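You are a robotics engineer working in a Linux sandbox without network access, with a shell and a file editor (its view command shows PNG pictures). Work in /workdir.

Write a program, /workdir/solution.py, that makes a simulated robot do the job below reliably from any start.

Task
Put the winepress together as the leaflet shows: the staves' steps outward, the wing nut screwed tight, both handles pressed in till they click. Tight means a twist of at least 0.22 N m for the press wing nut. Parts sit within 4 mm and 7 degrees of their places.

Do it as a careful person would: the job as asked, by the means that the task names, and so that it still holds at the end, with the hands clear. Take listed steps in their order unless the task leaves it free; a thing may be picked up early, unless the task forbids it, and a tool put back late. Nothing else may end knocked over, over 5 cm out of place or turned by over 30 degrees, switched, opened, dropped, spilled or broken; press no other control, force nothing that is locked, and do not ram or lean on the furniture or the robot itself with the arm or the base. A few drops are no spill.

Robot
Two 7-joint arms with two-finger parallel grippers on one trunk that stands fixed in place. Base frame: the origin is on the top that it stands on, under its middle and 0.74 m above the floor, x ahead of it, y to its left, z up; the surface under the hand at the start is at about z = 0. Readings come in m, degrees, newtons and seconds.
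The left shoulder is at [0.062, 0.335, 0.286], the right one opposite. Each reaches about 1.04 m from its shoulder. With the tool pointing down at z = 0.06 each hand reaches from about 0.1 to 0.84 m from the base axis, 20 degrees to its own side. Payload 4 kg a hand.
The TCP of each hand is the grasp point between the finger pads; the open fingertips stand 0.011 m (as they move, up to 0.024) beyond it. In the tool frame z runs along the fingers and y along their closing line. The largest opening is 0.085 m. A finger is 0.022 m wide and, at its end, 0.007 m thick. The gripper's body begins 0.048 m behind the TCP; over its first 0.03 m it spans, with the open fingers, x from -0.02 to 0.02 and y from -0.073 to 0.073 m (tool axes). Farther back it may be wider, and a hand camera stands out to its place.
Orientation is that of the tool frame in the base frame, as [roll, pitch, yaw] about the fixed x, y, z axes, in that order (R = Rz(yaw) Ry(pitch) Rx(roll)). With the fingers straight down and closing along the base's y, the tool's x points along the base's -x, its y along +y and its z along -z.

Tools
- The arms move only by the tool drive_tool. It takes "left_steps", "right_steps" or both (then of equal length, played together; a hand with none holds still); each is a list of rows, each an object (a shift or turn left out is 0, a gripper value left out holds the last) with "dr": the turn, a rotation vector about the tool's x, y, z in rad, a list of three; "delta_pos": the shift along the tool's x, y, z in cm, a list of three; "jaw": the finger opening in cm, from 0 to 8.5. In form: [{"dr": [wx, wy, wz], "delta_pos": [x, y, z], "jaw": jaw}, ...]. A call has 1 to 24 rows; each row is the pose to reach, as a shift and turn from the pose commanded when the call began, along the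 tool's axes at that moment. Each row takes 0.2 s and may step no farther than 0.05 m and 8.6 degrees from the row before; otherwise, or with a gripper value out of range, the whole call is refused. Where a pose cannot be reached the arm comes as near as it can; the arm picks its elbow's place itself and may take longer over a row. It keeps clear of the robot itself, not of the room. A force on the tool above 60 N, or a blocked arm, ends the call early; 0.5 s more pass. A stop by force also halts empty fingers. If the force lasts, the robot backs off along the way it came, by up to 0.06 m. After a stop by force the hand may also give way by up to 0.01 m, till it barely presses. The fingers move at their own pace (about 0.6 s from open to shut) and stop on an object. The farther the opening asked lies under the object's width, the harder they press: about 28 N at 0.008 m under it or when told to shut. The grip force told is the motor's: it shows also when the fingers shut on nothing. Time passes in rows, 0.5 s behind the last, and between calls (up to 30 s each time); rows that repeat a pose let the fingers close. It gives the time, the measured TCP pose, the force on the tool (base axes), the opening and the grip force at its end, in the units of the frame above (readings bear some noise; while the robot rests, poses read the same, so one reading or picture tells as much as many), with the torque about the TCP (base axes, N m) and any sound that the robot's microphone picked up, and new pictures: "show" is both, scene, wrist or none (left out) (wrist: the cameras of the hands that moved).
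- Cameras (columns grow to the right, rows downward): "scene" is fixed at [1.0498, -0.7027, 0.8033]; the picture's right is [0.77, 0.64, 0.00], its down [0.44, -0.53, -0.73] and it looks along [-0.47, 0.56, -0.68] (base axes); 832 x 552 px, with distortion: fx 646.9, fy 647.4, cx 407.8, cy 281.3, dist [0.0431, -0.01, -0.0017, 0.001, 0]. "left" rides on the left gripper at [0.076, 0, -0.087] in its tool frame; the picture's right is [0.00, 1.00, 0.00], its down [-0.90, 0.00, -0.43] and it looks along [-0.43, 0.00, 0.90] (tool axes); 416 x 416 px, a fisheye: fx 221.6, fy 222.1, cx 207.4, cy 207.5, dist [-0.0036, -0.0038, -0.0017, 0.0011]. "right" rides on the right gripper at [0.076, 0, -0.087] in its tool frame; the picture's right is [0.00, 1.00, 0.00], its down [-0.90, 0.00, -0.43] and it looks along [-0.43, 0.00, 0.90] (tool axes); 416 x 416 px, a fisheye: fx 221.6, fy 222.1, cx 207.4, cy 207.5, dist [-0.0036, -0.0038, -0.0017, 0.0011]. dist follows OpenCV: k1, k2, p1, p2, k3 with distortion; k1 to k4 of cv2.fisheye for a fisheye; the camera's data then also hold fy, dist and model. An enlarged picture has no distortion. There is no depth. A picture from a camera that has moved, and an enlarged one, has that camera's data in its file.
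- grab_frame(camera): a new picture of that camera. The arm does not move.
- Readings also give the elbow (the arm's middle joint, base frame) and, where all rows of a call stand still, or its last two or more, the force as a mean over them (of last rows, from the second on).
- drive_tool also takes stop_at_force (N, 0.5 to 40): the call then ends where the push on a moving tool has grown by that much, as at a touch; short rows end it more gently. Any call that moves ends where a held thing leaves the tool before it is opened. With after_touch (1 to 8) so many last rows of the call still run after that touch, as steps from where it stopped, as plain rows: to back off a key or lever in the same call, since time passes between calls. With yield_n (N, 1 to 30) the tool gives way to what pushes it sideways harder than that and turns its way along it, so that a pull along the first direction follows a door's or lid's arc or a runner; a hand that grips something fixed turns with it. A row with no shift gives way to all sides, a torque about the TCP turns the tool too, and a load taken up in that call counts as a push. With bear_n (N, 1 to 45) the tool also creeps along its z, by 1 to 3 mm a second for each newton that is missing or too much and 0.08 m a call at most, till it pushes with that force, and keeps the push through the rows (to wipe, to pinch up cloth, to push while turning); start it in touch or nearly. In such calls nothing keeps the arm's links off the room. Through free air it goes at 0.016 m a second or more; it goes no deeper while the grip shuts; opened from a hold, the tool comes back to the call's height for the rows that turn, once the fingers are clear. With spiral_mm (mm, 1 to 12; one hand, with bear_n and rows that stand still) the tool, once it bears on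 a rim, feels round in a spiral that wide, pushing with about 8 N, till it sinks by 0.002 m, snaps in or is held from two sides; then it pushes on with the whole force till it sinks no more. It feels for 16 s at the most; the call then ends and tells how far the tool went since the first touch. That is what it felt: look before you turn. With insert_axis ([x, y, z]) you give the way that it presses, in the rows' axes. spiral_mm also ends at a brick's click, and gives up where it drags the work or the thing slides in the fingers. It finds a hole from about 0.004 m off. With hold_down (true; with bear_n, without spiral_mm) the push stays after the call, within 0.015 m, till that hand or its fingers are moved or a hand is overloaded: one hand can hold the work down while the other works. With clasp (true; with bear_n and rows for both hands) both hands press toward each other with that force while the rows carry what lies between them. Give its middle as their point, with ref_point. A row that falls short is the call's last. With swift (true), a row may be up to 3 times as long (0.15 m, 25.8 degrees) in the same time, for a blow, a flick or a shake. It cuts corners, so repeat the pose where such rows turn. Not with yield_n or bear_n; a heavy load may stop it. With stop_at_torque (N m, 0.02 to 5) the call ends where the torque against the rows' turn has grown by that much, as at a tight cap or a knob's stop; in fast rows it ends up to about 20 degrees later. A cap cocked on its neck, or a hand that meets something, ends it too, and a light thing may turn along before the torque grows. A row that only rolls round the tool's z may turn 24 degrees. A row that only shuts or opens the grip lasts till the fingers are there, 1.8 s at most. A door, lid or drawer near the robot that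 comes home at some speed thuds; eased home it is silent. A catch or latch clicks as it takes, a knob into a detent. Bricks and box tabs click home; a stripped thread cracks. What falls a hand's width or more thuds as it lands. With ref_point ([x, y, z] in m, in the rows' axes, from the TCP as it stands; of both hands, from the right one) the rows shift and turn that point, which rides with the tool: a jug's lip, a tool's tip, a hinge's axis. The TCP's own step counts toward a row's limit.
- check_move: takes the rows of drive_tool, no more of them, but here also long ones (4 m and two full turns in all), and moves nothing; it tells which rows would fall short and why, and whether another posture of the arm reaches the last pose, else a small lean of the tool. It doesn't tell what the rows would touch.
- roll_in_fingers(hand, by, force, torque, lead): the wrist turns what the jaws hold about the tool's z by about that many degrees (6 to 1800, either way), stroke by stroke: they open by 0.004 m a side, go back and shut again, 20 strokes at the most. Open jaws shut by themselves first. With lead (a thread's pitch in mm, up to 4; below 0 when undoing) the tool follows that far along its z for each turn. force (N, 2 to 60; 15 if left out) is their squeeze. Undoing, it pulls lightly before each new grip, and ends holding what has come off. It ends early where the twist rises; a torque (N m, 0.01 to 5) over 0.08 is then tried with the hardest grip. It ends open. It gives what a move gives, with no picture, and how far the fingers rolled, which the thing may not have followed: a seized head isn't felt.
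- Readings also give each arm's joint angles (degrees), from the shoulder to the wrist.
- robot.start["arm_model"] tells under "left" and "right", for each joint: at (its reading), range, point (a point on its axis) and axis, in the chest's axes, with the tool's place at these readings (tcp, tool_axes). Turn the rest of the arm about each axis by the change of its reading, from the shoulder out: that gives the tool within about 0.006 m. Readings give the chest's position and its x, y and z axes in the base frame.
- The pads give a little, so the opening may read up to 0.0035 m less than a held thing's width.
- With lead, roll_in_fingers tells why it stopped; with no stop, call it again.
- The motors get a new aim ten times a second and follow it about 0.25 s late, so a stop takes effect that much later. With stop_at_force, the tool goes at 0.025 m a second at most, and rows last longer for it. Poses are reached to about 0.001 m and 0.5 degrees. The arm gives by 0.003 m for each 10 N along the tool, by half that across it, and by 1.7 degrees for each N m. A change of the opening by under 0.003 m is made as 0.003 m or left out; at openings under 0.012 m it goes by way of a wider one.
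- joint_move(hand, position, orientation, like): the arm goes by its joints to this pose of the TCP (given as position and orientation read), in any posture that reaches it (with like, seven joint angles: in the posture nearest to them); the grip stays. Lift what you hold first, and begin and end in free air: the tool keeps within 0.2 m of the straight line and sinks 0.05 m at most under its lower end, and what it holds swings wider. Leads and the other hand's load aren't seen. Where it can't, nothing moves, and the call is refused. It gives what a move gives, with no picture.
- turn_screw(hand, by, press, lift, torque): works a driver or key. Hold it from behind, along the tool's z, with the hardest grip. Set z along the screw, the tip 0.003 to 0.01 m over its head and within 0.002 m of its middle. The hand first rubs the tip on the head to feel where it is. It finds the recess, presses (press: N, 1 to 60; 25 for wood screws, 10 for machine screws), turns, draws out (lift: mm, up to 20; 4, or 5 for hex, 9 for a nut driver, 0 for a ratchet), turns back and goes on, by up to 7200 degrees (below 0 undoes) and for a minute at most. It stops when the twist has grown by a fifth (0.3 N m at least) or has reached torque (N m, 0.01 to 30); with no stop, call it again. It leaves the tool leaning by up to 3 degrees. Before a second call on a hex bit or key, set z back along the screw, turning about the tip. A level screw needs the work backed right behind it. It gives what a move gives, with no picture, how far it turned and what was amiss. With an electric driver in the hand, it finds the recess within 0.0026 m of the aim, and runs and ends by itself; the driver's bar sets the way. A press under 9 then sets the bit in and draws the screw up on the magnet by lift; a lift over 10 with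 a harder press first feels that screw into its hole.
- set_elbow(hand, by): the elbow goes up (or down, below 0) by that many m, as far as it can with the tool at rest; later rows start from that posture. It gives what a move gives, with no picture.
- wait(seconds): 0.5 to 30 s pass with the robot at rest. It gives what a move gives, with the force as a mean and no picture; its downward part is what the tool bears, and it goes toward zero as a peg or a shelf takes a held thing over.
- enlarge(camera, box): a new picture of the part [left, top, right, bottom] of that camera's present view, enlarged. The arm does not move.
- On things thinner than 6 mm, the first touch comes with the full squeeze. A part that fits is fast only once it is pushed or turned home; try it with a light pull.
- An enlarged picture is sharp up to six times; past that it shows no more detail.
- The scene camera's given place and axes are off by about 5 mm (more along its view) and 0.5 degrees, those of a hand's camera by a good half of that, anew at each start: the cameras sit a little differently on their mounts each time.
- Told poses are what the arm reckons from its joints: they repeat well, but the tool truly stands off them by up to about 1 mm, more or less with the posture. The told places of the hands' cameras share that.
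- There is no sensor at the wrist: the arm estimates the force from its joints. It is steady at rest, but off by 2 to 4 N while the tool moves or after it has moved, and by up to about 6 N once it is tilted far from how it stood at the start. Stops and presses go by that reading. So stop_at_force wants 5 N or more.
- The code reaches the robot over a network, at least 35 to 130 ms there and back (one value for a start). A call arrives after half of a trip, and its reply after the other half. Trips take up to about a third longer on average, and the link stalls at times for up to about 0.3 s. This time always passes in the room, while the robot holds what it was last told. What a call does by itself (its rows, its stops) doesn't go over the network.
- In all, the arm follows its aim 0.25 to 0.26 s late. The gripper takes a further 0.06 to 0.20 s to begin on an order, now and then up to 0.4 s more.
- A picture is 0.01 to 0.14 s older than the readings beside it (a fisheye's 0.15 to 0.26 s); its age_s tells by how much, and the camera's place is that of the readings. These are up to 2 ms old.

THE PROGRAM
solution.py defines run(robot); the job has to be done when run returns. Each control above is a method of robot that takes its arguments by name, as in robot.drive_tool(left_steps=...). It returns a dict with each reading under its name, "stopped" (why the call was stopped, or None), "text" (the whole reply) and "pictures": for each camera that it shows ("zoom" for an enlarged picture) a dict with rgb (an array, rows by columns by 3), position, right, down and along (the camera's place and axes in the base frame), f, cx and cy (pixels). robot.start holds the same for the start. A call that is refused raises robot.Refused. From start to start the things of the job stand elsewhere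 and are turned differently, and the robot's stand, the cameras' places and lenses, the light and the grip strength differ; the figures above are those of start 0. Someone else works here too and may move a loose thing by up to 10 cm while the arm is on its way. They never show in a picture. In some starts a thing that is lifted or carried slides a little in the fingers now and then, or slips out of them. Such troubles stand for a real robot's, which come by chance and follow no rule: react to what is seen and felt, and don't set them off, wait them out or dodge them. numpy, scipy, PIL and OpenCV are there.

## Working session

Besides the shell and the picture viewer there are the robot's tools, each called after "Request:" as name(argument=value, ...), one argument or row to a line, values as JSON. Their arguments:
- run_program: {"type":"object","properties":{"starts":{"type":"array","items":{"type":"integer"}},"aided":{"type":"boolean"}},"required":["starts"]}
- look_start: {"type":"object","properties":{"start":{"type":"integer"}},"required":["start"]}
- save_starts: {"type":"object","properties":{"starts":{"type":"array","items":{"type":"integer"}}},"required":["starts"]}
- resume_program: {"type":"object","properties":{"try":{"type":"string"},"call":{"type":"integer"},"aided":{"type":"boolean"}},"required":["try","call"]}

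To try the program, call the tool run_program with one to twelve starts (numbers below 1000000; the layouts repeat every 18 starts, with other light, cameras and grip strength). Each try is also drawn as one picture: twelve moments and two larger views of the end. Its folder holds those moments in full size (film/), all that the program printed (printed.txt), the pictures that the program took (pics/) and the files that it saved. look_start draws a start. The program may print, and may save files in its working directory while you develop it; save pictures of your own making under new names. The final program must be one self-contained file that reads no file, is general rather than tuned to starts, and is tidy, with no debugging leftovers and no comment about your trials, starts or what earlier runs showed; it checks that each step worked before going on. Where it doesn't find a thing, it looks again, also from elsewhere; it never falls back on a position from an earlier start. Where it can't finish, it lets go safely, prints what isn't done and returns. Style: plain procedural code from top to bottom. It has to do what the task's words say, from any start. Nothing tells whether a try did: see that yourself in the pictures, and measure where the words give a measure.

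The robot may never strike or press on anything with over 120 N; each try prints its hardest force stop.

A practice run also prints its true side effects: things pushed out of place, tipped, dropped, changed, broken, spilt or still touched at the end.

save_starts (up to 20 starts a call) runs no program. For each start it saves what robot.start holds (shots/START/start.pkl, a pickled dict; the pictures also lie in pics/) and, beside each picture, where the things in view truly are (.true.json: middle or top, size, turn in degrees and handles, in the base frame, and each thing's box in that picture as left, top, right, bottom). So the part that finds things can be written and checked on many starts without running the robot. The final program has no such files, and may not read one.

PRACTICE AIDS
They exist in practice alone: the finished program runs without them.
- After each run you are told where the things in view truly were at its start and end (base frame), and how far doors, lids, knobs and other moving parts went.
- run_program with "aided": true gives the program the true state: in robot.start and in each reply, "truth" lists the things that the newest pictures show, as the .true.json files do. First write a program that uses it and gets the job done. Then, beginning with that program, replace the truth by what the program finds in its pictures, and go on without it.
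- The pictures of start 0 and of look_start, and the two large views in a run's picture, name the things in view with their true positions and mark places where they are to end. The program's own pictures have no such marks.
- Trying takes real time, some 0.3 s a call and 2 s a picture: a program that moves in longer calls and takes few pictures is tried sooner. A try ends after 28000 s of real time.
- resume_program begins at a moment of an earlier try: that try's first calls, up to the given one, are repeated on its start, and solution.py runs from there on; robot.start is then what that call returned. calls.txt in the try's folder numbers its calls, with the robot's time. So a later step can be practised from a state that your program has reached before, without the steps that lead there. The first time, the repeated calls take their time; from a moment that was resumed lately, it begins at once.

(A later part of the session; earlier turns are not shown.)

```bash
cd /workdir/dev; cat d_fit.py e_arm.py
```

```text
# ---------------------------------------------------------------- pictures and edge fitting

MOUNT = {}
FINE = (3 * MM, 2 * MM, 1.2 * MM)


def make_view(picture, camera, solids=()):
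    """A picture with its camera's data; solids are the robot's parts that may be in the way."""
    u, _, vt = np.linalg.svd(np.column_stack([picture['right'], picture['down'], picture['along']]))
    image = cv2.GaussianBlur(np.asarray(picture['rgb'], np.float32), (0, 0), 0.7)
    return dict(camera=camera, told=frame(picture['position'], u @ vt), nudge=np.zeros(6), image=image,
                f=np.array([picture['f'], picture.get('fy', picture['f'])]),
                c=np.array([picture['cx'], picture['cy']]), lens=picture.get('model'),
                dist=picture.get('dist'), solids=list(solids))


def small_move(twist):
    return frame(twist[:3], turn(twist[3:]))


def camera_pose(view):
    return view['told'] @ small_move(MOUNT[view['camera']]['offset'] + view['nudge'])


def pixels(view, points):
    """Pixel places of points given in the camera's frame."""
    x, y, z = points[..., 0], points[..., 1], np.maximum(points[..., 2], 1e-4)
    k = view['dist']
    if view['lens'] == 'fisheye':
        r = np.maximum(np.hypot(x, y), 1e-9)
        a = np.arctan2(r, points[..., 2])
        s = a * a
        gain = a * (1 + s * (k[0] + s * (k[1] + s * (k[2] + s * k[3])))) / r
        x, y = x * gain, y * gain
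    else:
        x, y = x / z, y / z
        if view['lens']:
            s = np.minimum(x * x + y * y, 1.2)
            gain = 1 + s * (k[0] + s * (k[1] + s * k[4]))
            x, y = (x * gain + 2 * k[2] * x * y + k[3] * (s + 2 * x * x),
                    y * gain + k[2] * (s + 2 * y * y) + 2 * k[3] * x * y)
    return np.stack([x, y], -1) * view['f'] + view['c']


def project(view, points):
    return pixels(view, carry(inverse(camera_pose(view)), points))


def in_picture(view, uv, margin=3):
    height, width = view['image'].shape[:2]
    inside = ((uv >= margin) & (uv <= np.array([width, height]) - 1 - margin)).all(-1)
    if view['lens'] == 'fisheye':
        inside &= np.linalg.norm(uv - view['c'], axis=-1) < 1.02 * view['f'][0]
    return inside


def sample(image, uv):
    return cv2.remap(image, uv.astype(np.float32), None, cv2.INTER_LINEAR, borderMode=cv2.BORDER_REPLICATE)


def seen_edges(view, body, others):
    """The body's edge samples that this view can show, in the body's own frame."""
    eye = camera_pose(view)[:3, 3]
    own_eye = carry(inverse(body['pose']), eye)
    edges = outline(body['model'], own_eye)
    sight = unit(edges[:, :3] - own_eye)
    points = carry(body['pose'], edges[:, :3])
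    keep = in_picture(view, project(view, points)) & (np.abs((sight * edges[:, 3:]).sum(1)) < 0.95)
    edges, points = edges[keep], points[keep]
    keep = ~hidden(edges[:, :3], own_eye, body['model']['solids'])
    keep &= ~hidden(points, eye, view['solids'], 0.0)
    for other in others:
        if other is not body:
            back = inverse(other['pose'])
            keep &= ~hidden(carry(back, points), carry(back, eye), other['model']['solids'])
    return edges[keep]


def match_edges(view, pose, edges, reach):
    """Looks across each edge sample, up to reach, for the picture's edge.

    Gives each sample's place, the direction it was searched in (camera axes), how far off the
    edge was found, and how clear it is (0 to 1).
    """
    relative = inverse(camera_pose(view)) @ pose
    points = carry(relative, edges[:, :3])
    uv = pixels(view, points)
    slopes = np.stack([pixels(view, points + 1e-5 * axis) - uv for axis in (X, Y, Z)], -1) / 1e-5
    tangent = unit(np.einsum('nij,nj->ni', slopes, edges[:, 3:] @ relative[:3, :3].T))
    normal = tangent[:, ::-1] * (1, -1)
    across = np.einsum('ni,nij->nj', normal, slopes)
    scale = np.linalg.norm(across, axis=1)
    span = np.maximum(reach * scale, 2.0)
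    steps = int(np.clip(np.ceil(np.median(span)), 4, 24))
    pitch = span / steps
    offsets = np.arange(-steps - 3, steps + 4)[None] * pitch[:, None]
    places = uv[:, None] + offsets[..., None] * normal[:, None]
    spread = np.clip(0.5 * MM * scale, 0.7, 2.0)[:, None, None] * tangent[:, None]
    strips = [sample(view['image'], places + k * spread) for k in (-2, -1, 0, 1, 2)]
    profile = np.mean(strips, 0)
    light = profile[:, 2:-2].mean(-1) + 40
    wide = (profile[:, 4:] - profile[:, :-4] + profile[:, 3:-1] - profile[:, 1:-3]) / 6
    strength = np.linalg.norm(wide, axis=-1) / np.minimum(pitch, 1)[:, None] / light
    lengthwise = np.linalg.norm(strips[3] - strips[1], axis=-1)[:, 2:-2] / light
    lengthwise /= 2 * np.linalg.norm(spread, axis=-1)
    before, here, after = strength[:, :-2], strength[:, 1:-1], strength[:, 2:]
    clear = np.maximum(here - 0.7 * lengthwise[:, 1:-1] - 0.004, 0) * ((here >= before) & (here > after))
    clear = clear / (clear + 0.02)
    merit = clear * (here / here.max(1, keepdims=True).clip(1e-9)) ** 0.3
    merit *= np.exp(-0.8 * (np.arange(-steps, steps + 1) / steps) ** 2)
    row, best = np.arange(len(uv)), merit.argmax(1)
    a, b, c = before[row, best], here[row, best], after[row, best]
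    fraction = np.clip(0.5 * (a - c) / np.minimum(a - 2 * b + c, -1e-9), -0.5, 0.5)
    miss = (best - steps + fraction) * pitch / scale
    return points, across / scale[:, None], miss, clear[row, best], scale


def make_body(model, pose, freedom=None):
    """A model at a pose; freedom is its spread (shift and turn, base axes), None if it is fixed."""
    return dict(model=model, pose=np.array(pose, float), freedom=freedom)


def fit(views, bodies, reaches, others=(), cameras=(), nudged=False):
    """Moves the free bodies, and the mounts of the named cameras, till edges and pictures agree.

    With nudged, each view may also move by as much as an arm misjudges its own pose. Each body
    gets its support: the share of its visible edges that the pictures show.
    """
    free = [b for b in bodies if b['freedom'] is not None]
    starts = [b['pose'].copy() for b in free]
    size = 6 * (len(free) + len(cameras) + len(views) * nudged)
    column = {id(b): 6 * k for k, b in enumerate(free)}
    column.update({c: 6 * (len(free) + k) for k, c in enumerate(cameras)})
    if nudged:
        column.update({id(v): 6 * (len(free) + len(cameras) + k) for k, v in enumerate(views)})
    everything = list(bodies) + [o for o in others if not any(o is b for b in bodies)]
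    normal = np.eye(size)
    for reach in reaches:
        pairs = [(v, b, seen_edges(v, b, everything)) for v in views for b in bodies]
        pairs = [pair for pair in pairs if len(pair[2]) >= 4]
        for _ in range(2):
            prior, offset = np.zeros((size, size)), np.zeros(size)
            for body, start in zip(free, starts):
                at = slice(column[id(body)], column[id(body)] + 6)
                spread = np.asarray(body['freedom'], float)
                prior[at, at] = np.diag(spread ** -2.0) if spread.ndim == 1 else np.linalg.inv(spread)
                offset[at] = np.r_[body['pose'][:3, 3] - start[:3, 3], turn_vector(body['pose'] @ inverse(start))]
            for camera in cameras:
                at = slice(column[camera], column[camera] + 6)
                prior[at, at] = np.diag(MOUNT[camera]['spread'] ** -2.0)
                offset[at] = MOUNT[camera]['offset']
            for view in views if nudged else ():
                at = slice(column[id(view)], column[id(view)] + 6)
                prior[at, at] = np.diag(np.repeat([0.3 * MM, 0.05 * DEG], 3) ** -2.0)
                offset[at] = view['nudge']
            rows, misses, weights, widths = [np.zeros((0, size))], [[]], [[]], [[]]
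            for view, body, edges in pairs:
                points, across, miss, clear, scale = match_edges(view, body['pose'], edges, reach)
                block = np.zeros((len(miss), size))
                if id(body) in column:
                    eye = camera_pose(view)
                    way = across @ eye[:3, :3].T
                    lever = carry(eye, points) - body['pose'][:3, 3]
                    block[:, column[id(body)]:][:, :6] = np.hstack([way, np.cross(lever, way)])
                for key in (view['camera'], id(view)):
                    if key in column:
                        block[:, column[key]:][:, :6] = -np.hstack([across, np.cross(points, across)])
                noise = np.hypot(np.hypot(0.2 * MM, 0.4 / scale), 0.1 * reach)
                rows.append(block)
                misses.append(miss)
                weights.append(clear / noise ** 2 * min(1, 60 / len(miss)))
                widths.append(np.hypot(noise, 0.25 * reach))
            rows, misses, weights, widths = map(np.concatenate, (rows, misses, weights, widths))
            step = np.zeros(size)
            for loose in (3, 2, 1, 1) if size else ():
                trust = weights / (1 + ((misses - rows @ step) / (widths * loose)) ** 2) ** 1.5
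                normal = prior + rows.T @ (rows * trust[:, None])
                step = np.linalg.solve(normal, rows.T @ (trust * misses) - prior @ offset)
            for body in free:
                move = step[column[id(body)]:][:6]
                body['pose'] = frame(body['pose'][:3, 3] + move[:3], turn(move[3:]) @ body['pose'][:3, :3])
            for camera in cameras:
                MOUNT[camera]['offset'] = MOUNT[camera]['offset'] + step[column[camera]:][:6]
            for view in views if nudged else ():
                view['nudge'] = view['nudge'] + step[column[id(view)]:][:6]
    spread = np.sqrt(np.abs(np.diag(np.linalg.inv(normal)))) if size else None
    for body in bodies:
        body['support'], body['shown'] = support(views, body, everything)
        if id(body) in column:
            body['doubt'] = spread[column[id(body)]:][:6]


def support(views, body, others=()):
    """The share of a body's visible edges that lie on edges of the pictures, and their number."""
    votes = []
    for view in views:
        edges = seen_edges(view, body, others)
        if len(edges) >= 4:
            _, _, miss, clear, scale = match_edges(view, body['pose'], edges, 1.2 * MM)
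            votes.extend(np.minimum(2 * clear, 1) * (np.abs(miss) < np.maximum(0.8 * MM, 1 / scale)))
    return (float(np.mean(votes)) if votes else 0.0), len(votes)


def reset_mounts():
    for camera, shift, angle in (('left', 3, 0.35), ('right', 3, 0.35), ('scene', 8, 0.6)):
        MOUNT[camera] = dict(offset=np.zeros(6), spread=np.repeat([shift * MM, angle * DEG], 3))


# ---------------------------------------------------------------- arms

HANDS = ('left', 'right')
CAMERAS = HANDS + ('scene',)
UPPER_ARM, FOREARM = 0.4208, 0.3143
DOWN = np.diag([1.0, -1.0, -1.0])
LINK = {}
READ = {}
ARM = {}
LENS = {}
TINT = {}
UNTOUCHED = {}
LOST = {}
WORLD = []
FITTED = []
MISTAKEN = []
BOTCHED = []
EMPTIED = set()
HEARD = set()


class Trouble(Exception):
    """A step did not work out."""


class Lost(Exception):
    """The job cannot be finished."""


def other(hand):
    return HANDS[1 - HANDS.index(hand)]


def hand_for(point):
    return 'left' if point[1] > 0 else 'right'


def tool(hand):
    angles = READ[hand + '_orientation']
    return frame(READ[hand + '_position'], Rotation.from_euler('xyz', angles, degrees=True).as_matrix())


def opening(hand):
    return READ[hand + '_opening']


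def force(hand):
    return np.array(READ[hand + '_force'], float)


def act(control, **arguments):
    """Calls one of the robot's controls and keeps the readings and the held parts' poses up to date."""
    reply = getattr(LINK['robot'], control)(**arguments)
    READ.update(reply)
    for line_of_text in reply['text'].splitlines():
        if line_of_text.startswith('heard'):
            HEARD.update(re.findall('[a-z]+', line_of_text))
    for hand in HANDS:
        if ARM[hand]['held']:
            ARM[hand]['held']['pose'] = tool(hand) @ ARM[hand]['grip']
    return reply


def connect(robot):
    for store in (LINK, READ, TINT, UNTOUCHED, LOST, WORLD, FITTED, MISTAKEN, BOTCHED, EMPTIED, HEARD):
        store.clear()
    LINK['robot'] = robot
    READ.update(robot.start)
    reset_mounts()
    for camera, picture in robot.start['pictures'].items():
        LENS[camera] = make_view(picture, camera)
    for hand in HANDS:
        shoulder = np.array(robot.start['arm_model'][hand]['point'][1]) + READ['chest position']
        ARM[hand] = dict(aim=tool(hand), held=None, grip=None, shoulder=shoulder,
                         eye=inverse(tool(hand)) @ LENS[hand]['told'])


def pointing(position, yaw, lean=(0, 0, 0)):
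    """A tool pose: fingers down, the camera on the side given by yaw, then leaned by a turn vector."""
    return frame(position, turn(lean) @ turn(Z * yaw) @ DOWN)


def wrist_of(pose):
    return pose[:3, 3] - 0.3095 * pose[:3, 2]


def bearing(hand, pose):
    return heading(wrist_of(pose) - ARM[hand]['shoulder'])


def yaw_and_lean(hand, pose):
    """The inverse of pointing, with the yaw that lies within the last joint's range."""
    lean = swing(-Z, pose[:3, 2])
    ahead = bearing(hand, pose)
    return ahead + wrap(heading(lean.T @ pose[:3, 0]) - ahead), turn_vector(lean)


def posture(hand, pose):
    """The joint angles (degrees) that reach a pose with the elbow up, and the arm's stretch."""
    span = wrist_of(pose) - ARM[hand]['shoulder']
    stretch, upper, fore = np.linalg.norm(span), UPPER_ARM, FOREARM
    elbow = np.arccos(np.clip((stretch ** 2 - upper ** 2 - fore ** 2) / (2 * upper * fore), -1, 1))
    shoulder = angle_between(span, Z) - np.arctan2(fore * np.sin(elbow), upper + fore * np.cos(elbow))
    local = (turn(Z * heading(span)) @ turn(Y * (shoulder + elbow))).T @ pose[:3, :3]
    twist, bend = heading(local[:, 2]), angle_between(local[:, 2], Z)
    roll = wrap(heading((turn(Z * twist) @ turn(Y * bend)).T @ local[:, 0]) - np.pi)
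    side = np.sign(ARM[hand]['shoulder'][1])
    return np.array([-side * heading(span), shoulder, 0, elbow, side * twist, bend, side * roll]) / DEG, stretch


def strain(hand, pose):
    """How awkward a pose is for the arm: 0 is easy, 1 or more is out of reach."""
    angles, stretch = posture(hand, pose)
    return max(0, (stretch - 0.66) / 0.058, (0.31 - stretch) / 0.06, (angles[5] - 100) / 14, (28 - angles[5]) / 20,
               (abs(angles[4]) - 50) / 50, (abs(angles[6]) - 110) / 50)


def eased(hand, pose):
    """The pose, with the tool leaned away from the shoulder or toward it as far as the arm needs to reach it."""
    axis = DEG * level(bearing(hand, pose) - np.pi / 2)
    for _ in range(40):
        stretch = distance(wrist_of(pose), ARM[hand]['shoulder'])
        if 0.255 < stretch < 0.72:
            break
        pose = frame(pose[:3, 3], turn(axis * np.sign(stretch - 0.5)) @ pose[:3, :3])
    return pose


def between(hand, start, goal, step=0.04, swivel=7.3 * DEG):
    """Poses along the straight way from start to goal, the goal included."""
    (yaw0, lean0), (yaw1, lean1) = yaw_and_lean(hand, start), yaw_and_lean(hand, goal)
    angle = abs(yaw1 - yaw0) + distance(lean0, lean1)
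    count = int(max(1, np.ceil(distance(start[:3, 3], goal[:3, 3]) / step), np.ceil(angle / swivel)))
    return [pointing(start[:3, 3] + s * (goal[:3, 3] - start[:3, 3]), yaw0 + s * (yaw1 - yaw0),
                     lean0 + s * (lean1 - lean0)) for s in np.arange(1, count + 1) / count]


def rows_to(hand, poses):
    steps = [inverse(ARM[hand]['aim']) @ pose for pose in poses]
    return [dict(delta_pos=(100 * s[:3, 3]).tolist(), dr=turn_vector(s).tolist()) for s in steps]


def drive(hand, poses, jaw=None, **options):
    """Drives through the poses, in as many calls as it takes; gives the last reply."""
    arm = ARM[hand]
    while True:
        batch, poses = poses[:24], poses[24:]
        rows = rows_to(hand, batch)
        if jaw is not None:
            rows[0]['jaw'] = float(np.clip(100 * jaw, 0, 8.5))
        reply = act('drive_tool', **{hand + '_steps': rows}, **options)
        arm['aim'] = tool(hand) if reply['stopped'] or 'bear_n' in options else batch[-1]
        if arm['held'] and (opening(hand) < arm['width'] - 5 * MM or 'left the tool' in str(reply['stopped'])):
            lost, arm['held'] = arm['held'], None
            forget(lost)
            LOST[lost['kind']] = middle_of(lost)
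            set_jaw(hand, arm['width'] + 6 * MM)
            raise Trouble(f'the {NAME[lost["kind"]]} slipped out of the fingers')
        if reply['stopped'] or not poses:
            return reply


def settle(hand):
    """In free air the tool stands where it was told to, so its reading mends the reckoned aim."""
    miss = inverse(ARM[hand]['aim']) @ tool(hand)
    far = np.linalg.norm(miss[:3, 3]) > 1.5 * MM or np.linalg.norm(turn_vector(miss)) > 0.8 * DEG
    share = 1.0 if far else 0.3
    ARM[hand]['aim'] = ARM[hand]['aim'] @ frame(share * miss[:3, 3], turn(share * turn_vector(miss)))


def go(hand, *goals, jaw=None, step=0.04):
    """Moves through free air along straight lines."""
    poses, start = [], ARM[hand]['aim']
    if jaw is None and all(np.allclose(goal, start, atol=0.2 * MM) for goal in goals):
        return
    for goal in goals:
        poses += between(hand, start, goal, step)
        start = goal
    reply = drive(hand, poses + poses[-1:], jaw)
    settle(hand)
    if reply['stopped']:
        raise Trouble(f'the {hand} arm was stopped: {reply["stopped"]}')


def set_jaw(hand, jaw):
    drive(hand, [ARM[hand]['aim']], jaw)


def swing_to(hand, pose):
    """Goes to a pose high over the table by the joints, into the elbow-up posture."""
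    angles = Rotation.from_matrix(pose[:3, :3]).as_euler('xyz', degrees=True)
    act('joint_move', hand=hand, position=pose[:3, 3].tolist(), orientation=angles.tolist(),
        like=posture(hand, pose)[0].tolist())
    ARM[hand]['aim'] = tool(hand)


def home(hand):
    return pointing((0.46, np.sign(ARM[hand]['shoulder'][1]) * 0.32, 0.41), 0)


def aside(hand):
    """Where a hand waits while the other one works on its side of the table."""
    side = np.sign(ARM[hand]['shoulder'][1])
    return pointing((0.33, side * 0.6, 0.41), side * 45 * DEG)


def rise():
    """Takes both hands from wherever they start up and over to their homes."""
    for hand in HANDS:
        drive(hand, [shifted(tool(hand), Z * share * (0.42 - tool(hand)[2, 3])) for share in np.arange(1, 6) / 5])
    for hand in HANDS:
        swing_to(hand, home(hand))


# ---------------------------------------------------------------- looking

def eye_of(camera, pose=None):
    """A camera's told pose, now or with its hand at the given pose."""
    if camera == 'scene':
        return LENS[camera]['told']
    return (tool(camera) if pose is None else pose) @ ARM[camera]['eye']


def aiming(hand, target, yaw, tilt, away):
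    """The tool pose from which the hand's camera has the target in the middle of its picture."""
    pose = pointing((0, 0, 0), yaw, tilt * level(yaw + np.pi / 2))
    return shifted(pose, target - carry(eye_of(hand, pose), Z * away))


def robot_solids(camera):
    solids = []
    for hand in HANDS:
        boxes = hand_boxes(opening(hand))
        solids += placed(boxes[:11] if hand == camera else boxes, tool(hand))
        joints = [ARM[hand]['shoulder'], np.array(READ[hand + '_elbow']), wrist_of(tool(hand))]
        for a, b in zip(joints[:-1], joints[1:]):
            solids.append(drum(50, -40, distance(a, b) / MM + 40, frame(a, swing(Z, b - a)), 8))
    return solids


def look(camera, points=None, margin=10 * MM):
    """A new view: the camera's whole picture, or the part around the points, enlarged."""
    if points is None:
        picture = act('grab_frame', camera=camera)['pictures'][camera]
        return make_view(picture, camera, robot_solids(camera))
    lens = dict(LENS[camera], told=eye_of(camera))
    around = np.vstack([np.atleast_2d(points) + s * margin * axis for axis in lens['told'][:3, :2].T for s in (1, -1)])
    uv, size = project(lens, around), np.array(lens['image'].shape[1::-1])
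    low, high = np.clip(uv.min(0), 0, size), np.clip(uv.max(0), 0, size)
    half = np.minimum(max((high - low).max() / 2, 30), size / 2)
    middle = np.clip((low + high) / 2, half, size - half)
    corners = [int(value) for value in np.r_[middle - half, middle + half]]
    picture = act('enlarge', camera=camera, box=corners)['pictures']['zoom']
    return make_view(picture, camera, robot_solids(camera))


def extent(body):
    """Points that span a body, in the base frame."""
    return carry(body['pose'], body['model']['edges'][::3, :3])
```

```bash
cd /workdir/dev; cat f_find.py
```

```text
# ---------------------------------------------------------------- searching the table

WAYS = 8
TILE = 0.2
LAYER = 16 * MM
TILES = [np.array([x, y, 0]) for x in (0.3, 0.5, 0.7) for y in (-0.7, -0.5, -0.3, -0.1, 0.1, 0.3, 0.5)]
FLAT = np.array([5 * MM, 5 * MM, 1e-5, 1e-4, 1e-4, 0.2])
LOOSE = np.array([4 * MM, 4 * MM, 3 * MM, 0.1, 0.1, 0.2])
KIT = dict(stave=10, wide=1, narrow=1, plate=1, block=2, collar=1, nut=1, handle=2)
# The black hoop shows fewer of its edges than the other parts do.
EDGE_SHARE = dict(wide=0.9)

# The ways a part can rest: its pitch, its roll about its own z, and the range and step of its yaw, in degrees.
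USUAL = dict(stave=[(0, 0, 360, 15)], wide=[(0, 0, 180, 5)], narrow=[(0, 0, 180, 5)], plate=[(0, 0, 1, 1)],
             block=[(0, 0, 90, 10)], collar=[(0, 0, 1, 1)], nut=[(0, 0, 180, 6), (15, 0, 360, 8)],
             handle=[(0, 0, 1, 1), (84, 0, 360, 10)])
FALLEN = dict(stave=[(95, 0, 360, 5), (90, 90, 360, 5), (90, 180, 360, 5), (90, 270, 360, 5)],
              block=[(90, 0, 180, 10)], collar=[(90, 0, 180, 10)], handle=[(65, 0, 360, 10), (103, 0, 360, 10)])
PROPPED = {kind: [(pitch, roll, 360, step) for pitch in range(7, most, 7) for roll in rolls]
           for kind, most, rolls, step in (
               ('stave', 160, (0, 90, 180, 270), 6), ('wide', 50, (0,), 12), ('narrow', 50, (0,), 12),
               ('plate', 50, (0,), 15), ('block', 90, (0, 45), 12), ('collar', 90, (0,), 20),
               ('nut', 45, (0, 45, 90, 135), 8), ('handle', 150, (0,), 10))}
# Turns about a part's own x and z, in degrees, after which it looks much the same.
TWINS = dict(stave=[(flip, roll) for flip in (0, 180) for roll in (0, 90, 180, 270)], handle=[(0, 0), (180, 0)])
# What a part may lie on: the stand's rim and its sockets, the table, a mat and the rack's holders.
STAND_FLOORS = (48.4 * MM, SOCKET_TOP)
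FLOORS = (0, MAT_TOP, MAT_TOP + 10 * MM) + STAND_FLOORS


def edge_maps(view, scale):
    """For each of a few directions, how much more edge a pixel has than its surroundings."""
    image = cv2.GaussianBlur(view['image'], (0, 0), max(0.4, 0.5 * MM * scale))
    light = image.mean(-1, keepdims=True) + 40
    gx, gy = (cv2.Sobel(image, cv2.CV_32F, k, 1 - k) / 8 / light for k in (1, 0))
    xx, yy, xy = (gx * gx).sum(-1), (gy * gy).sum(-1), (gx * gy).sum(-1)
    strength = np.sqrt(np.hypot(xx - yy, 2 * xy))
    strength = strength ** 2 / (strength ** 2 + 0.025 ** 2)
    way = 0.5 * np.arctan2(2 * xy, xx - yy) + np.pi / 2
    maps = []
    for k in range(WAYS):
        response = strength * np.cos(way - k * np.pi / WAYS) ** 8
        maps.append(cv2.GaussianBlur(response, (0, 0), max(0.6, 1.0 * MM * scale))
                    - cv2.GaussianBlur(response, (0, 0), max(3, 7 * MM * scale)))
    return np.array(maps, np.float32)


def edge_ways(view, points, tangents):
    """Which of the edge maps belongs to each edge sample."""
    along = project(view, points + MM * tangents) - project(view, points)
    return np.round(np.arctan2(along[:, 1], along[:, 0]) * WAYS / np.pi).astype(int) % WAYS


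def lay_out(view, middle, grid, margin, solids=()):
    """Prepares a view for matching round middle: its edge maps, laid on level planes where no solids hide them."""
    scale = view['f'][0] / distance(camera_pose(view)[:3, 3], middle)
    pad = int(margin / grid)
    count = int(TILE / grid) + 1
    steps = (np.arange(count + 2 * pad) - pad - (count - 1) / 2) * grid
    plane = middle + np.stack(np.broadcast_arrays(steps[:, None], steps[None], 0.0), -1)
    return dict(view=view, maps=edge_maps(view, scale), plane=plane, pad=pad, count=count, grid=grid,
                middle=middle, solids=solids, layers={})


def layer(sheet, height):
    key = round(height / MM)
    if key not in sheet['layers']:
        view, plane = sheet['view'], sheet['plane'] + Z * height
        eye, coarse = camera_pose(view)[:3, 3], plane[::2, ::2]
        ahead = coarse + unit(eye - coarse) * LAYER
        covered = hidden(ahead.reshape(-1, 3), eye, sheet['solids'], -MM).reshape(coarse.shape[:2])
        uv = project(view, plane)
        inside = in_picture(view, uv) & ~covered.repeat(2, 0).repeat(2, 1)[:len(plane), :len(plane)]
        u, v = np.moveaxis(np.round(uv).astype(int) * inside[..., None], -1, 0)
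        sheet['layers'][key] = sheet['maps'][:, v, u] * inside
    return sheet['layers'][key]


def match_over_tile(sheet, model, pose, floors):
    """How well a model, turned and raised as pose says, matches at each place of the tile."""
    view, count = sheet['view'], sheet['count']
    pose, eye = shifted(pose, sheet['middle']), camera_pose(view)[:3, 3]
    own_eye = carry(inverse(pose), eye)
    edges = outline(model, own_eye)
    edges = edges[np.random.RandomState(0).permutation(len(edges))[:220]]
    edges = edges[~hidden(edges[:, :3], own_eye, model['solids'])][:110]
    points, tangents = carry(pose, edges[:, :3]), edges[:, 3:] @ pose[:3, :3].T
    ways = edge_ways(view, points, tangents)
    weights = np.linalg.norm(np.cross(unit(points - eye), tangents), axis=1).astype(np.float32)
    heights = np.round(points[:, 2] / LAYER) * LAYER
    points = eye + (points - eye) * ((heights - eye[2]) / (points[:, 2] - eye[2]))[:, None]
    cells = np.round((points - sheet['middle'])[:, :2] / sheet['grid']).astype(int) + sheet['pad']
    total = np.zeros((len(floors), count, count), np.float32)
    for (i, j), height, way, weight in zip(cells, heights, ways, weights):
        if weight > 0.4 and 0 <= min(i, j) and max(i, j) <= 2 * sheet['pad']:
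            for score, floor in zip(total, floors):
                score += layer(sheet, height + floor)[way, i:i + count, j:j + count]
    return total / max(np.sum(weights > 0.4), 12)


def match_poses(sheets, model, poses, floors):
    return np.array([np.mean([match_over_tile(s, model, pose, floors) for s in sheets], 0) for pose in poses])


def guesses(sheets, model, poses, floors, most):
    """The best few places of a model in a tile, as pairs of score and pose."""
    scores, sheet = match_poses(sheets, model, poses, floors), sheets[0]
    places = sheet['plane'][sheet['pad']:-sheet['pad'], sheet['pad']:-sheet['pad']]
    for k in np.flatnonzero(np.isin(floors, STAND_FLOORS)):
        scores[:, k] *= np.linalg.norm(places - the_stand()['pose'][:3, 3], axis=-1) < 0.1
    scores = scores.reshape(-1, *scores.shape[2:])
    best = scores.max(0)
    peaks = np.argwhere(best >= cv2.dilate(best, np.ones((9, 9))))
    found = []
    for i, j in sorted(peaks, key=lambda p: -best[p[0], p[1]])[:most]:
        which, floor = divmod(scores[:, i, j].argmax(), len(floors))
        found.append((best[i, j], shifted(poses[which], places[i, j] + Z * floors[floor])))
    return found


def spins(stop, step, start=0):
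    """Turns about z, in degrees, as poses."""
    return [upright((0, 0, 0), yaw * DEG) for yaw in np.arange(start, stop, step)]


def resting(kind, pitch, roll):
    """The pose of a part that lies on a level top over the origin, pitched and rolled by so many degrees."""
    pose, model = frame(rotation=turn(Y * pitch * DEG) @ turn(Z * roll * DEG)), MODEL[kind]
    return shifted(pose, -np.r_[carry(pose, model['middle'])[:2], carry(pose, model['points'])[:, 2].min()])


def new_body(kind, pose, freedom=None):
    return dict(make_body(MODEL[kind], pose, freedom), kind=kind)


def known(*kinds):
    return [body for body in WORLD if body['kind'] in kinds]


def fitted(kind):
    """The poses, in the stand's frame, of the parts of this kind that are in place."""
    return [pose for name, pose in FITTED if name == kind]


def the_stand():
    return known('stand')[0]


def forget(body):
    WORLD[:] = [b for b in WORLD if b is not body]


def all_but(*bodies):
    return [b for b in WORLD if not any(b is body for body in bodies)]


def points_of(body):
    return carry(body['pose'], body['model']['points'])


def middle_of(body):
    return carry(body['pose'], body['model']['middle'])


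def inner_points(body):
    return carry(body['pose'], np.vstack([solid['middle'] + share * solid['reach'][:, None] * solid['normals']
                                          for solid in body['model']['solids'] for share in (0.3, 0.7)]))


def raised_solids(body):
    """A body's solids in the base frame; of a mat, only what stands on it."""
    return placed(body['model']['solids'][body['kind'] in ('mat', 'rack'):], body['pose'])


def overlapping(body):
    """Whether a body stands where a known thing already is."""
    for rival in WORLD:
        apart = distance(middle_of(body), middle_of(rival))
        if apart < body['model']['radius'] + rival['model']['radius']:
            depth = min(gap(points_of(rival), raised_solids(body), 0.0),
                        gap(np.vstack([points_of(body), inner_points(body)]), raised_solids(rival), 0.0))
            if depth < -4 * MM or (apart < 12 * MM and rival['kind'] in KIT):
                return True
    return False


def afloat(body):
    """Whether a body touches nothing that could bear it."""
    bearers = all_but(body, *known('leaflet', 'tub'))
    solids = [solid for bearer in bearers for solid in raised_solids(bearer)]
    return headroom(points_of(body), 0.0) > 12 * MM and gap(points_of(body), solids) > 8 * MM


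def slant_of(body):
    """How far a part leans from the nearest of its usual ways to rest."""
    return min(abs(tilt_of(body['pose']) - rest[0] * DEG) for rest in USUAL[body['kind']])


def askew(body):
    """Whether a part lies in none of its usual ways, or on top of something."""
    return slant_of(body) > 8 * DEG or headroom(points_of(body), -2 * MM) > 6 * MM


def merit(views, body):
    """How sure it is that a body is there: its support, less where little of it can be seen."""
    share, count = support(views, body, known('stand', 'leaflet', 'tub', *KIT))
    whole = len(views) * (len(body['model']['edges']) + 2 * len(body['model']['turned']))
    return share / EDGE_SHARE.get(body['kind'], 1) * min(1, count / (0.35 * whole))


def colours(views, body):
    """The colours that each view shows at a body's inner points; not a number where something is in the way."""
    points, found = inner_points(body), []
    solids = [solid for rival in all_but(body) for solid in raised_solids(rival)]
    for view in views:
        uv = project(view, points)
        seen = in_picture(view, uv) & ~hidden(points, camera_pose(view)[:3, 3], view['solids'] + solids)
        found.append(np.where(seen[:, None], sample(view['image'], uv[None])[0] + 10, np.nan))
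    return np.reshape(found, (-1, 3))


def tint(views, body):
    """The shares of red, green and blue that the views show on a body."""
    found = np.vstack([colours(views, body), np.ones(3)])
    return np.nanmedian(found / found.sum(1, keepdims=True), 0)


def novelty(views, body):
    """How much a body's place looks different from what the same cameras showed before anything was touched."""
    views = [v for v in views if np.allclose(v['told'][:3, 3], UNTOUCHED[v['camera']]['told'][:3, 3], atol=0.01)]
    change = np.abs(np.log(colours(views, body) / colours([UNTOUCHED[view['camera']] for view in views], body)))
    return np.nanmedian(np.r_[change.max(1), 1.0])


def plausible(views, body):
    """Whether a body rests freely, has the colour that such a part had in the hand and, if it fell, is new there."""
    kind = body['kind']
    if overlapping(body) or afloat(body) or headroom(points_of(body), -2 * MM) < -12 * MM:
        return False
    if kind in TINT and distance(tint(views, body), TINT[kind]) > 0.11:
        return False
    return kind not in LOST or slant_of(body) < 20 * DEG or novelty(views, body) > 0.1


def match_stand(stand, views):
    """Sets the stand where the views show it; gives the place that each view by itself would choose."""
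    sheets = [lay_out(view, stand['pose'][:3, 3], 1.5 * MM, 0.2) for view in views]
    poses = spins(36, 3)
    peaks = [match_poses([sheet], stand['model'], poses, [0]).max((1, 2, 3)) for sheet in sheets]
    pose = poses[np.sum(peaks, 0).argmax()]
    places = [guesses([sheet], stand['model'], [pose], [0], 1)[0][1][:3, 3] for sheet in sheets]
    stand['pose'] = shifted(pose, np.median(places, 0))
    return places


def face_spout(stand, views):
    """Turns the stand by whole sockets till its spout is where the views show it."""
    spout = frame((0, -92 * MM, 38 * MM), turn(X * 90 * DEG))
    turns = [dict(stand, pose=stand['pose'] @ spin) for spin in spins(360, 36)]
    stand['pose'] = max(turns, key=lambda s: support(views, new_body('spout', s['pose'] @ spout), [s])[0]
                        + 3 * support(views, s)[0])['pose']


def find_furnishings(views):
    """The mats, the leaflet and the tub, from each camera's whole picture."""
    found = {kind: [] for kind in ('mat', 'rack', 'leaflet', 'tub')}
    for middle in TILES:
        sheets = [lay_out(views[camera], middle, 4 * MM, 0.36) for camera in (hand_for(middle), 'scene')]
        for kind in found:
            found[kind] += guesses(sheets, MODEL[kind], spins(13, 2, -12), [0], 2)
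    for kind, places in found.items():
        before = known(kind)
        WORLD[:] = all_but(*before)
        bodies = [new_body(kind, pose, FLAT) for _, pose in sorted(places, key=lambda p: -p[0])[:5]]
        for body in bodies:
            fit(list(views.values()), [body], [8 * MM, 5 * MM, 3 * MM], WORLD)
        others = known('stand', *found)
        bodies = [b for b in bodies if all(distance(middle_of(b), middle_of(m)) > 0.15 for m in others)]
        bodies = before + [b for b in bodies if b['support'] > 0.4]
        if bodies:
            WORLD.append(max(bodies, key=lambda b: support(list(views.values()), b, WORLD)[0]))


def candidates(views, middle, kinds, rests):
    """Parts of these kinds that may lie in the tile round middle, in any of the rests, fitted to the views."""
    sheets = [lay_out(view, middle, 2 * MM, 0.11, raised_solids(the_stand()) + view['solids']) for view in views]
    floors = FLOORS if FALLEN in rests else FLOORS[:2]
    found = []
    for kind in kinds:
        bodies = []
        for pitch, roll, period, step in [rest for table in rests for rest in table.get(kind, [])]:
            poses = [spin @ resting(kind, pitch, roll) for spin in spins(period, step)]
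            bodies += [dict(new_body(kind, pose, LOOSE), views=views, score=score)
                       for score, pose in guesses(sheets, MODEL[kind], poses, floors, 4 + kinds[kind]) if score > 0.07]
        bodies = [body for body in sorted(bodies, key=lambda b: -b['score']) if plausible(views, body)]
        for body in bodies[:30]:
            fit(views, [body], FINE, WORLD)
            if body['support'] > 0.45 and plausible(views, body):
                find_lugs(views, body)
                found.append(body)
    return found


def missing():
    counts = {kind: count - len(known(kind)) - len(fitted(kind)) for kind, count in KIT.items()}
    return {kind: count for kind, count in counts.items() if count > 0}


def doubts(body):
    """How often a close look has failed to show such a part at this place."""
    return sum(kind == body['kind'] and distance(place, middle_of(body)) < 0.02 for kind, place in MISTAKEN)


def admit(found, least):
    """Adds the most convincing candidates to the known things, as far as such parts are missing."""
    for body in found:
        body['merit'] = merit(body['views'], body) + body['score'] - 0.3 * max(0, doubts(body) - 1)
    for body in sorted(found, key=lambda b: -b['merit']):
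        if body['merit'] > least and body['kind'] in missing() and not overlapping(body):
            WORLD.append(body)


def spot_stand(stand, views):
    """Sets the stand roughly where whole pictures show it."""
    found = []
    for middle in TILES:
        if abs(middle[1]) < 0.35:
            sheets = [lay_out(view, middle, 4 * MM, 0.24) for view in views]
            found += guesses(sheets, stand['model'], spins(36, 12), [0], 1)
    stand['pose'] = max(found, key=lambda guess: guess[0])[1]


def calibrate():
    """Finds the stand, and from views all round it, how the cameras sit on their mounts."""
    stand = new_body('stand', frame(), FLAT)
    for _ in range(3):
        reset_mounts()
        spot_stand(stand, [look(camera) for camera in CAMERAS])
        views = [look(camera, extent(stand), 20 * MM) for camera in CAMERAS]
        middle = stand['pose'][:3, 3] + 0.07 * Z
        for hand in HANDS:
            for yaw, tilt in ((-80, 0), (0, -15), (0, 15), (80, 0)):
                yaw = bearing(hand, pointing(middle, 0)) + yaw * DEG
                go(hand, eased(hand, aiming(hand, middle, yaw, tilt * DEG, 0.3)))
                views.append(look(hand, extent(stand)))
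            go(hand, home(hand))
        for view, place in zip(views, match_stand(stand, views)):
            view['nudge'][:3] = (stand['pose'][:3, 3] - place).clip(-0.02, 0.02) @ view['told'][:3, :3]
        fit(views, [stand], [3 * MM, 3 * MM, 2 * MM, 1.2 * MM, 1.2 * MM], cameras=CAMERAS, nudged=True)
        if min(support([view], stand)[0] for view in views) > 0.5:
            face_spout(stand, views)
            WORLD.append(stand)
            return
    raise Trouble('the stand was not found')


def find_press():
    """With the hands at home, finds the stand and what is built on it again."""
    stand = the_stand()
    for attempt in range(3):
        trial = dict(stand, freedom=FLAT)
        if attempt:
            spot_stand(trial, [look(camera) for camera in CAMERAS])
        views = [look(camera, extent(trial), 20 * MM) for camera in CAMERAS]
        if attempt:
            match_stand(trial, views)
        fit(views, [trial], [3 * MM, 2 * MM, 1.2 * MM], all_but(stand), nudged=True)
        if attempt:
            face_spout(trial, views)
        if trial['support'] > 0.55:
            return move_press(trial['pose'])
    raise Trouble('the stand is not to be seen')


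def move_press(pose):
    """Notes a new pose of the stand; a part that rides on it goes along."""
    stand = the_stand()
    for body in WORLD:
        if 'seat' in body:
            body['pose'] = pose @ inverse(stand['pose']) @ body['pose']
    stand['pose'] = pose


def tile_views(middle):
    corners = [middle + (i * half, j * half, z) for half, z in ((0.14, 0), (0.1, 0.11))
               for i in (1, -1) for j in (1, -1)]
    return [look(camera, corners, 0) for camera in (hand_for(middle), 'scene')]


def mat_tiles():
    return [carry(mat['pose'], (x, y, 0)) for mat in known('mat', 'rack') for x in (-0.115, 0.085) for y in (-0.1, 0.1)]


def survey():
    """Finds the furnishings and the loose parts; a holder of the rack counts as full till it is known to be empty."""
    WORLD[:] = [body for body in WORLD if body['kind'] not in KIT or body['pose'][2, 3] > 0.03]
    views = {camera: look(camera) for camera in CAMERAS}
    if not UNTOUCHED:
        UNTOUCHED.update(views)
    find_furnishings(views)
    for rack in known('rack'):
        WORLD.extend(dict(new_body('stave', rack['pose'] @ frame((x * MM, y * MM, MAT_TOP))), holder=(x, y))
                     for x, y in HOLDERS if (x, y) not in EMPTIED)
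    found = []
    for middle in mat_tiles():
        found += candidates(tile_views(middle), middle, missing(), [USUAL])
    admit(found, 0.7)


def best_candidates(views, middle, kind, rests):
    """The two most convincing candidates of a kind that lie apart in a tile, each fitted closely."""
    best = []
    for body in sorted(candidates(views, middle, {kind: 1}, rests), key=lambda b: -merit(views, b) - b['score']):
        if len(best) < 2 and all(distance(middle_of(body), middle_of(rival)) > 0.02 for rival in best):
            best.append(body)
    return [twin for twin in (best_twin(views, body) for body in best) if plausible(views, twin)]


def search_tiles(kind, tiles, side, rests):
    """Looks for a part from home or, given a side in degrees, from above each tile; tells whether one was found."""
    found, count = [], len(known(kind))
    for middle in tiles:
        if side is None:
            withdraw()
        else:
            hand = hand_for(middle)
            yaw = bearing(hand, pointing(middle, 0)) + side * DEG
            travel(hand, eased(hand, aiming(hand, middle, yaw, -20 * DEG * (side == 0), 0.42)))
        found += best_candidates(tile_views(middle), middle, kind, rests)
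        admit(found, 1.0)
        if len(known(kind)) > count:
            return True
    admit(found, 0.8)
    return len(known(kind)) > count


def search(kind):
    """Looks for a missing part where it was lost, or on the mats; unless another like it is at hand, also all over."""
    place = LOST.get(kind, the_stand()['pose'][:3, 3]) * (1, 1, 0)
    around = [place] + [place + (x, y, 0) for x in (-0.1, 0.1) for y in (-0.1, 0.1)]
    near = around if kind in LOST else mat_tiles()
    table = sorted(TILES, key=lambda middle: distance(middle, place))
    flat, any_way = [USUAL, FALLEN], [USUAL, FALLEN, PROPPED]
    if search_tiles(kind, near, None, flat) or search_tiles(kind, near, None, any_way) or known(kind):
        return
    for tiles, side, rests in ((table, None, flat), (near, 0, any_way), (table, 0, flat),
                               (near, 70, any_way), (near, -70, any_way), (table, None, any_way)):
        if search_tiles(kind, tiles, side, rests):
            return
    raise Lost(f'the {NAME[kind]} was not found')


def headroom(points, margin):
    """How far the lowest of the points is above the table, or above a mat that is widened by margin."""
    floor = np.zeros(len(points))
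    for mat in known('mat', 'rack'):
        size = mat['model']['solids'][0]['reach'][:2] + margin
        floor[(np.abs(carry(inverse(mat['pose']), points)[:, :2]) < size).all(1)] = MAT_TOP
    return (points[:, 2] - floor).min()


def evidence(body):
    """How many edges speak for a fit, less those against it; so steps that show outweigh a stave's smooth side."""
    return body['shown'] * (2 * body['support'] - 1)


def refit(views, body, poses, freedom, reaches=(5 * MM, 3 * MM, 2 * MM, 1.2 * MM)):
    """A copy of the body at the best fit to the views that comes of any of these first guesses."""
    trials = [dict(body, pose=pose, freedom=freedom) for pose in poses]
    for trial in trials:
        fit(views, [trial], reaches, all_but(body))
    return max(trials, key=evidence)


def lattice(a, b):
    """Shifts that cover the parallelogram from -a - b to a + b closely."""
    s, t = (np.linspace(-1, 1, 1 + 2 * round(np.linalg.norm(side) / (1.25 * MM))) for side in (a, b))
    return (s[:, None, None] * a + t[:, None] * b).reshape(-1, 3)


def turned_about(point, vector, pose):
    return shifted(frame(rotation=turn(vector)) @ shifted(pose, -point), point)


def likeliest(views, body, poses, shifts):
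    """Of the poses, each moved by each of the shifts, the three distinct ones that meet the views' edges best."""
    scores = np.zeros((len(poses), len(shifts)))
    for view in views:
        maps = edge_maps(view, view['f'][0] / distance(camera_pose(view)[:3, 3], middle_of(body)))
        for row, pose in zip(scores, poses):
            edges = seen_edges(view, dict(body, pose=pose), all_but(body))
            points = carry(pose, edges[:, :3])
            uv = project(view, points + shifts[:, None])
            inside = in_picture(view, uv)
            u, v = np.moveaxis(np.round(uv).astype(int) * inside[..., None], -1, 0)
            ways = edge_ways(view, points, edges[:, 3:] @ pose[:3, :3].T)
            row += (maps[ways, v, u] * inside).sum(1) / (len(edges) + 20)
    found, points = [], body['model']['points']
    for k in np.argsort(-scores, axis=None)[:300]:
        pose = shifted(poses[k // len(shifts)], shifts[k % len(shifts)])
        if len(found) < 3 and all(np.abs(carry(pose, points) - carry(p, points)).max() > 3 * MM for p in found):
            found.append(pose)
    return found


def find_lugs(views, body):
    """Turns a hoop about its own axis till its lugs are where the views show them."""
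    if body['kind'] in ('wide', 'narrow'):
        poses = likeliest(views, body, [body['pose'] @ spin for spin in spins(180, 2)], np.zeros((1, 3)))
        body.update(refit(views, body, poses, body['freedom'], FINE))


def grounded(view, body, poses):
    """One view tells little of a part's distance, so it is fitted resting on what is under it; gives the best fit."""
    variants = [(pose, LOOSE * (1, 1, 0.05, 1, 1, 1), 0.0) for pose in poses if body['kind'] != 'stave']
    variants += [(upright(pose[:3, 3], yaw_of(pose)), FLAT, 0.06) for pose in poses if tilt_of(pose) < 12 * DEG]
    trials = []
    for pose, freedom, bonus in variants:
        ray = carry(pose, body['model']['middle']) - camera_pose(view)[:3, 3]
        over = headroom(carry(pose, body['model']['points']), -2 * MM)
        if abs(over) < 10 * MM:
            pose = shifted(pose, -over * ray / ray[2])
        trial = refit([view], body, [pose], freedom, FINE)
        find_lugs([view], trial)
        trials.append((merit([view], trial) + bonus - 0.15 * (abs(over) >= 10 * MM), trial))
    return max(trials, key=lambda rated: rated[0])[1]


def sight(hand, body):
    """Mends the pose of a part that rests in a usual way from one close look; tells whether that shows it."""
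    view, fits = look(hand, extent(body), 20 * MM), []
    forget(body)
    shifts = lattice(10 * MM * X, 10 * MM * Y)
    for flip in (0, 180) if body['kind'] in TWINS else (0,):
        poses = [turned_about(middle_of(body), Z * (flip + yaw) * DEG, body['pose'])
                 for yaw in (0, -12, -8, -4, 4, 8, 12)]
        trial = grounded(view, body, poses[:1] + likeliest([view], body, poses, shifts))
        fits.append((merit([view], trial) - 0.02 * bool(flip), trial['pose']))
    best, pose = max(fits, key=lambda rated: rated[0])
    if best > 0.78:
        body['pose'] = pose
    WORLD.append(body)
    return best > 0.78


def best_twin(views, body):
    """The best fit to the views near a body's pose, or near one that looks much the same."""
    x, y, z = body['pose'][:3, :3].T
    shifts = np.vstack([lattice(20 * MM * z, 5 * MM * x) + k * 2.5 * MM * y for k in range(-2, 3)])
    middle, poses = middle_of(body), []
    for flip, roll in TWINS.get(body['kind'], [(0, 0)]):
        twin = turned_about(middle, x * flip * DEG, turned_about(middle, z * roll * DEG, body['pose']))
        leaned = [turned_about(middle, (a * x + b * y) * DEG, twin) for a in range(-8, 9, 4) for b in range(-8, 9, 4)]
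        poses += likeliest(views, body, leaned, shifts)[:1]
    best = refit(views, body, [body['pose']] + poses, LOOSE * (1, 1, 1, 2, 2, 1))
    find_lugs(views, best)
    return best


def study(body):
    """Mends the pose of a part that lies askew or has been moved, from close looks from three sides."""
    hand, views = hand_for(middle_of(body)), []
    for side in (-70, 0, 70):
        yaw = bearing(hand, pointing(middle_of(body), 0)) + side * DEG
        travel(hand, lookout(hand, body, yaw), 0.04)
        views.append(look(hand, extent(body), 30 * MM))
    forget(body)
    best = best_twin(views, body)
    if merit(views, best) < 0.83:
        rivals = best_candidates(views, middle_of(body) * (1, 1, 0), body['kind'], [USUAL, FALLEN, PROPPED])
        best = max([best] + rivals, key=lambda trial: (merit(views, trial) > 0.78, evidence(trial)))
    if merit(views, best) < (0.66 if doubts(body) else 0.78):
        if body.get('merit', 1) > 0.9:
            LOST[body['kind']] = middle_of(body)
        MISTAKEN.append((body['kind'], middle_of(body)))
        EMPTIED.add(body.get('holder'))
        raise Trouble(f'the {NAME[body["kind"]]} is not where it was seen')
    body['pose'] = best['pose']
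    WORLD.append(body)
```

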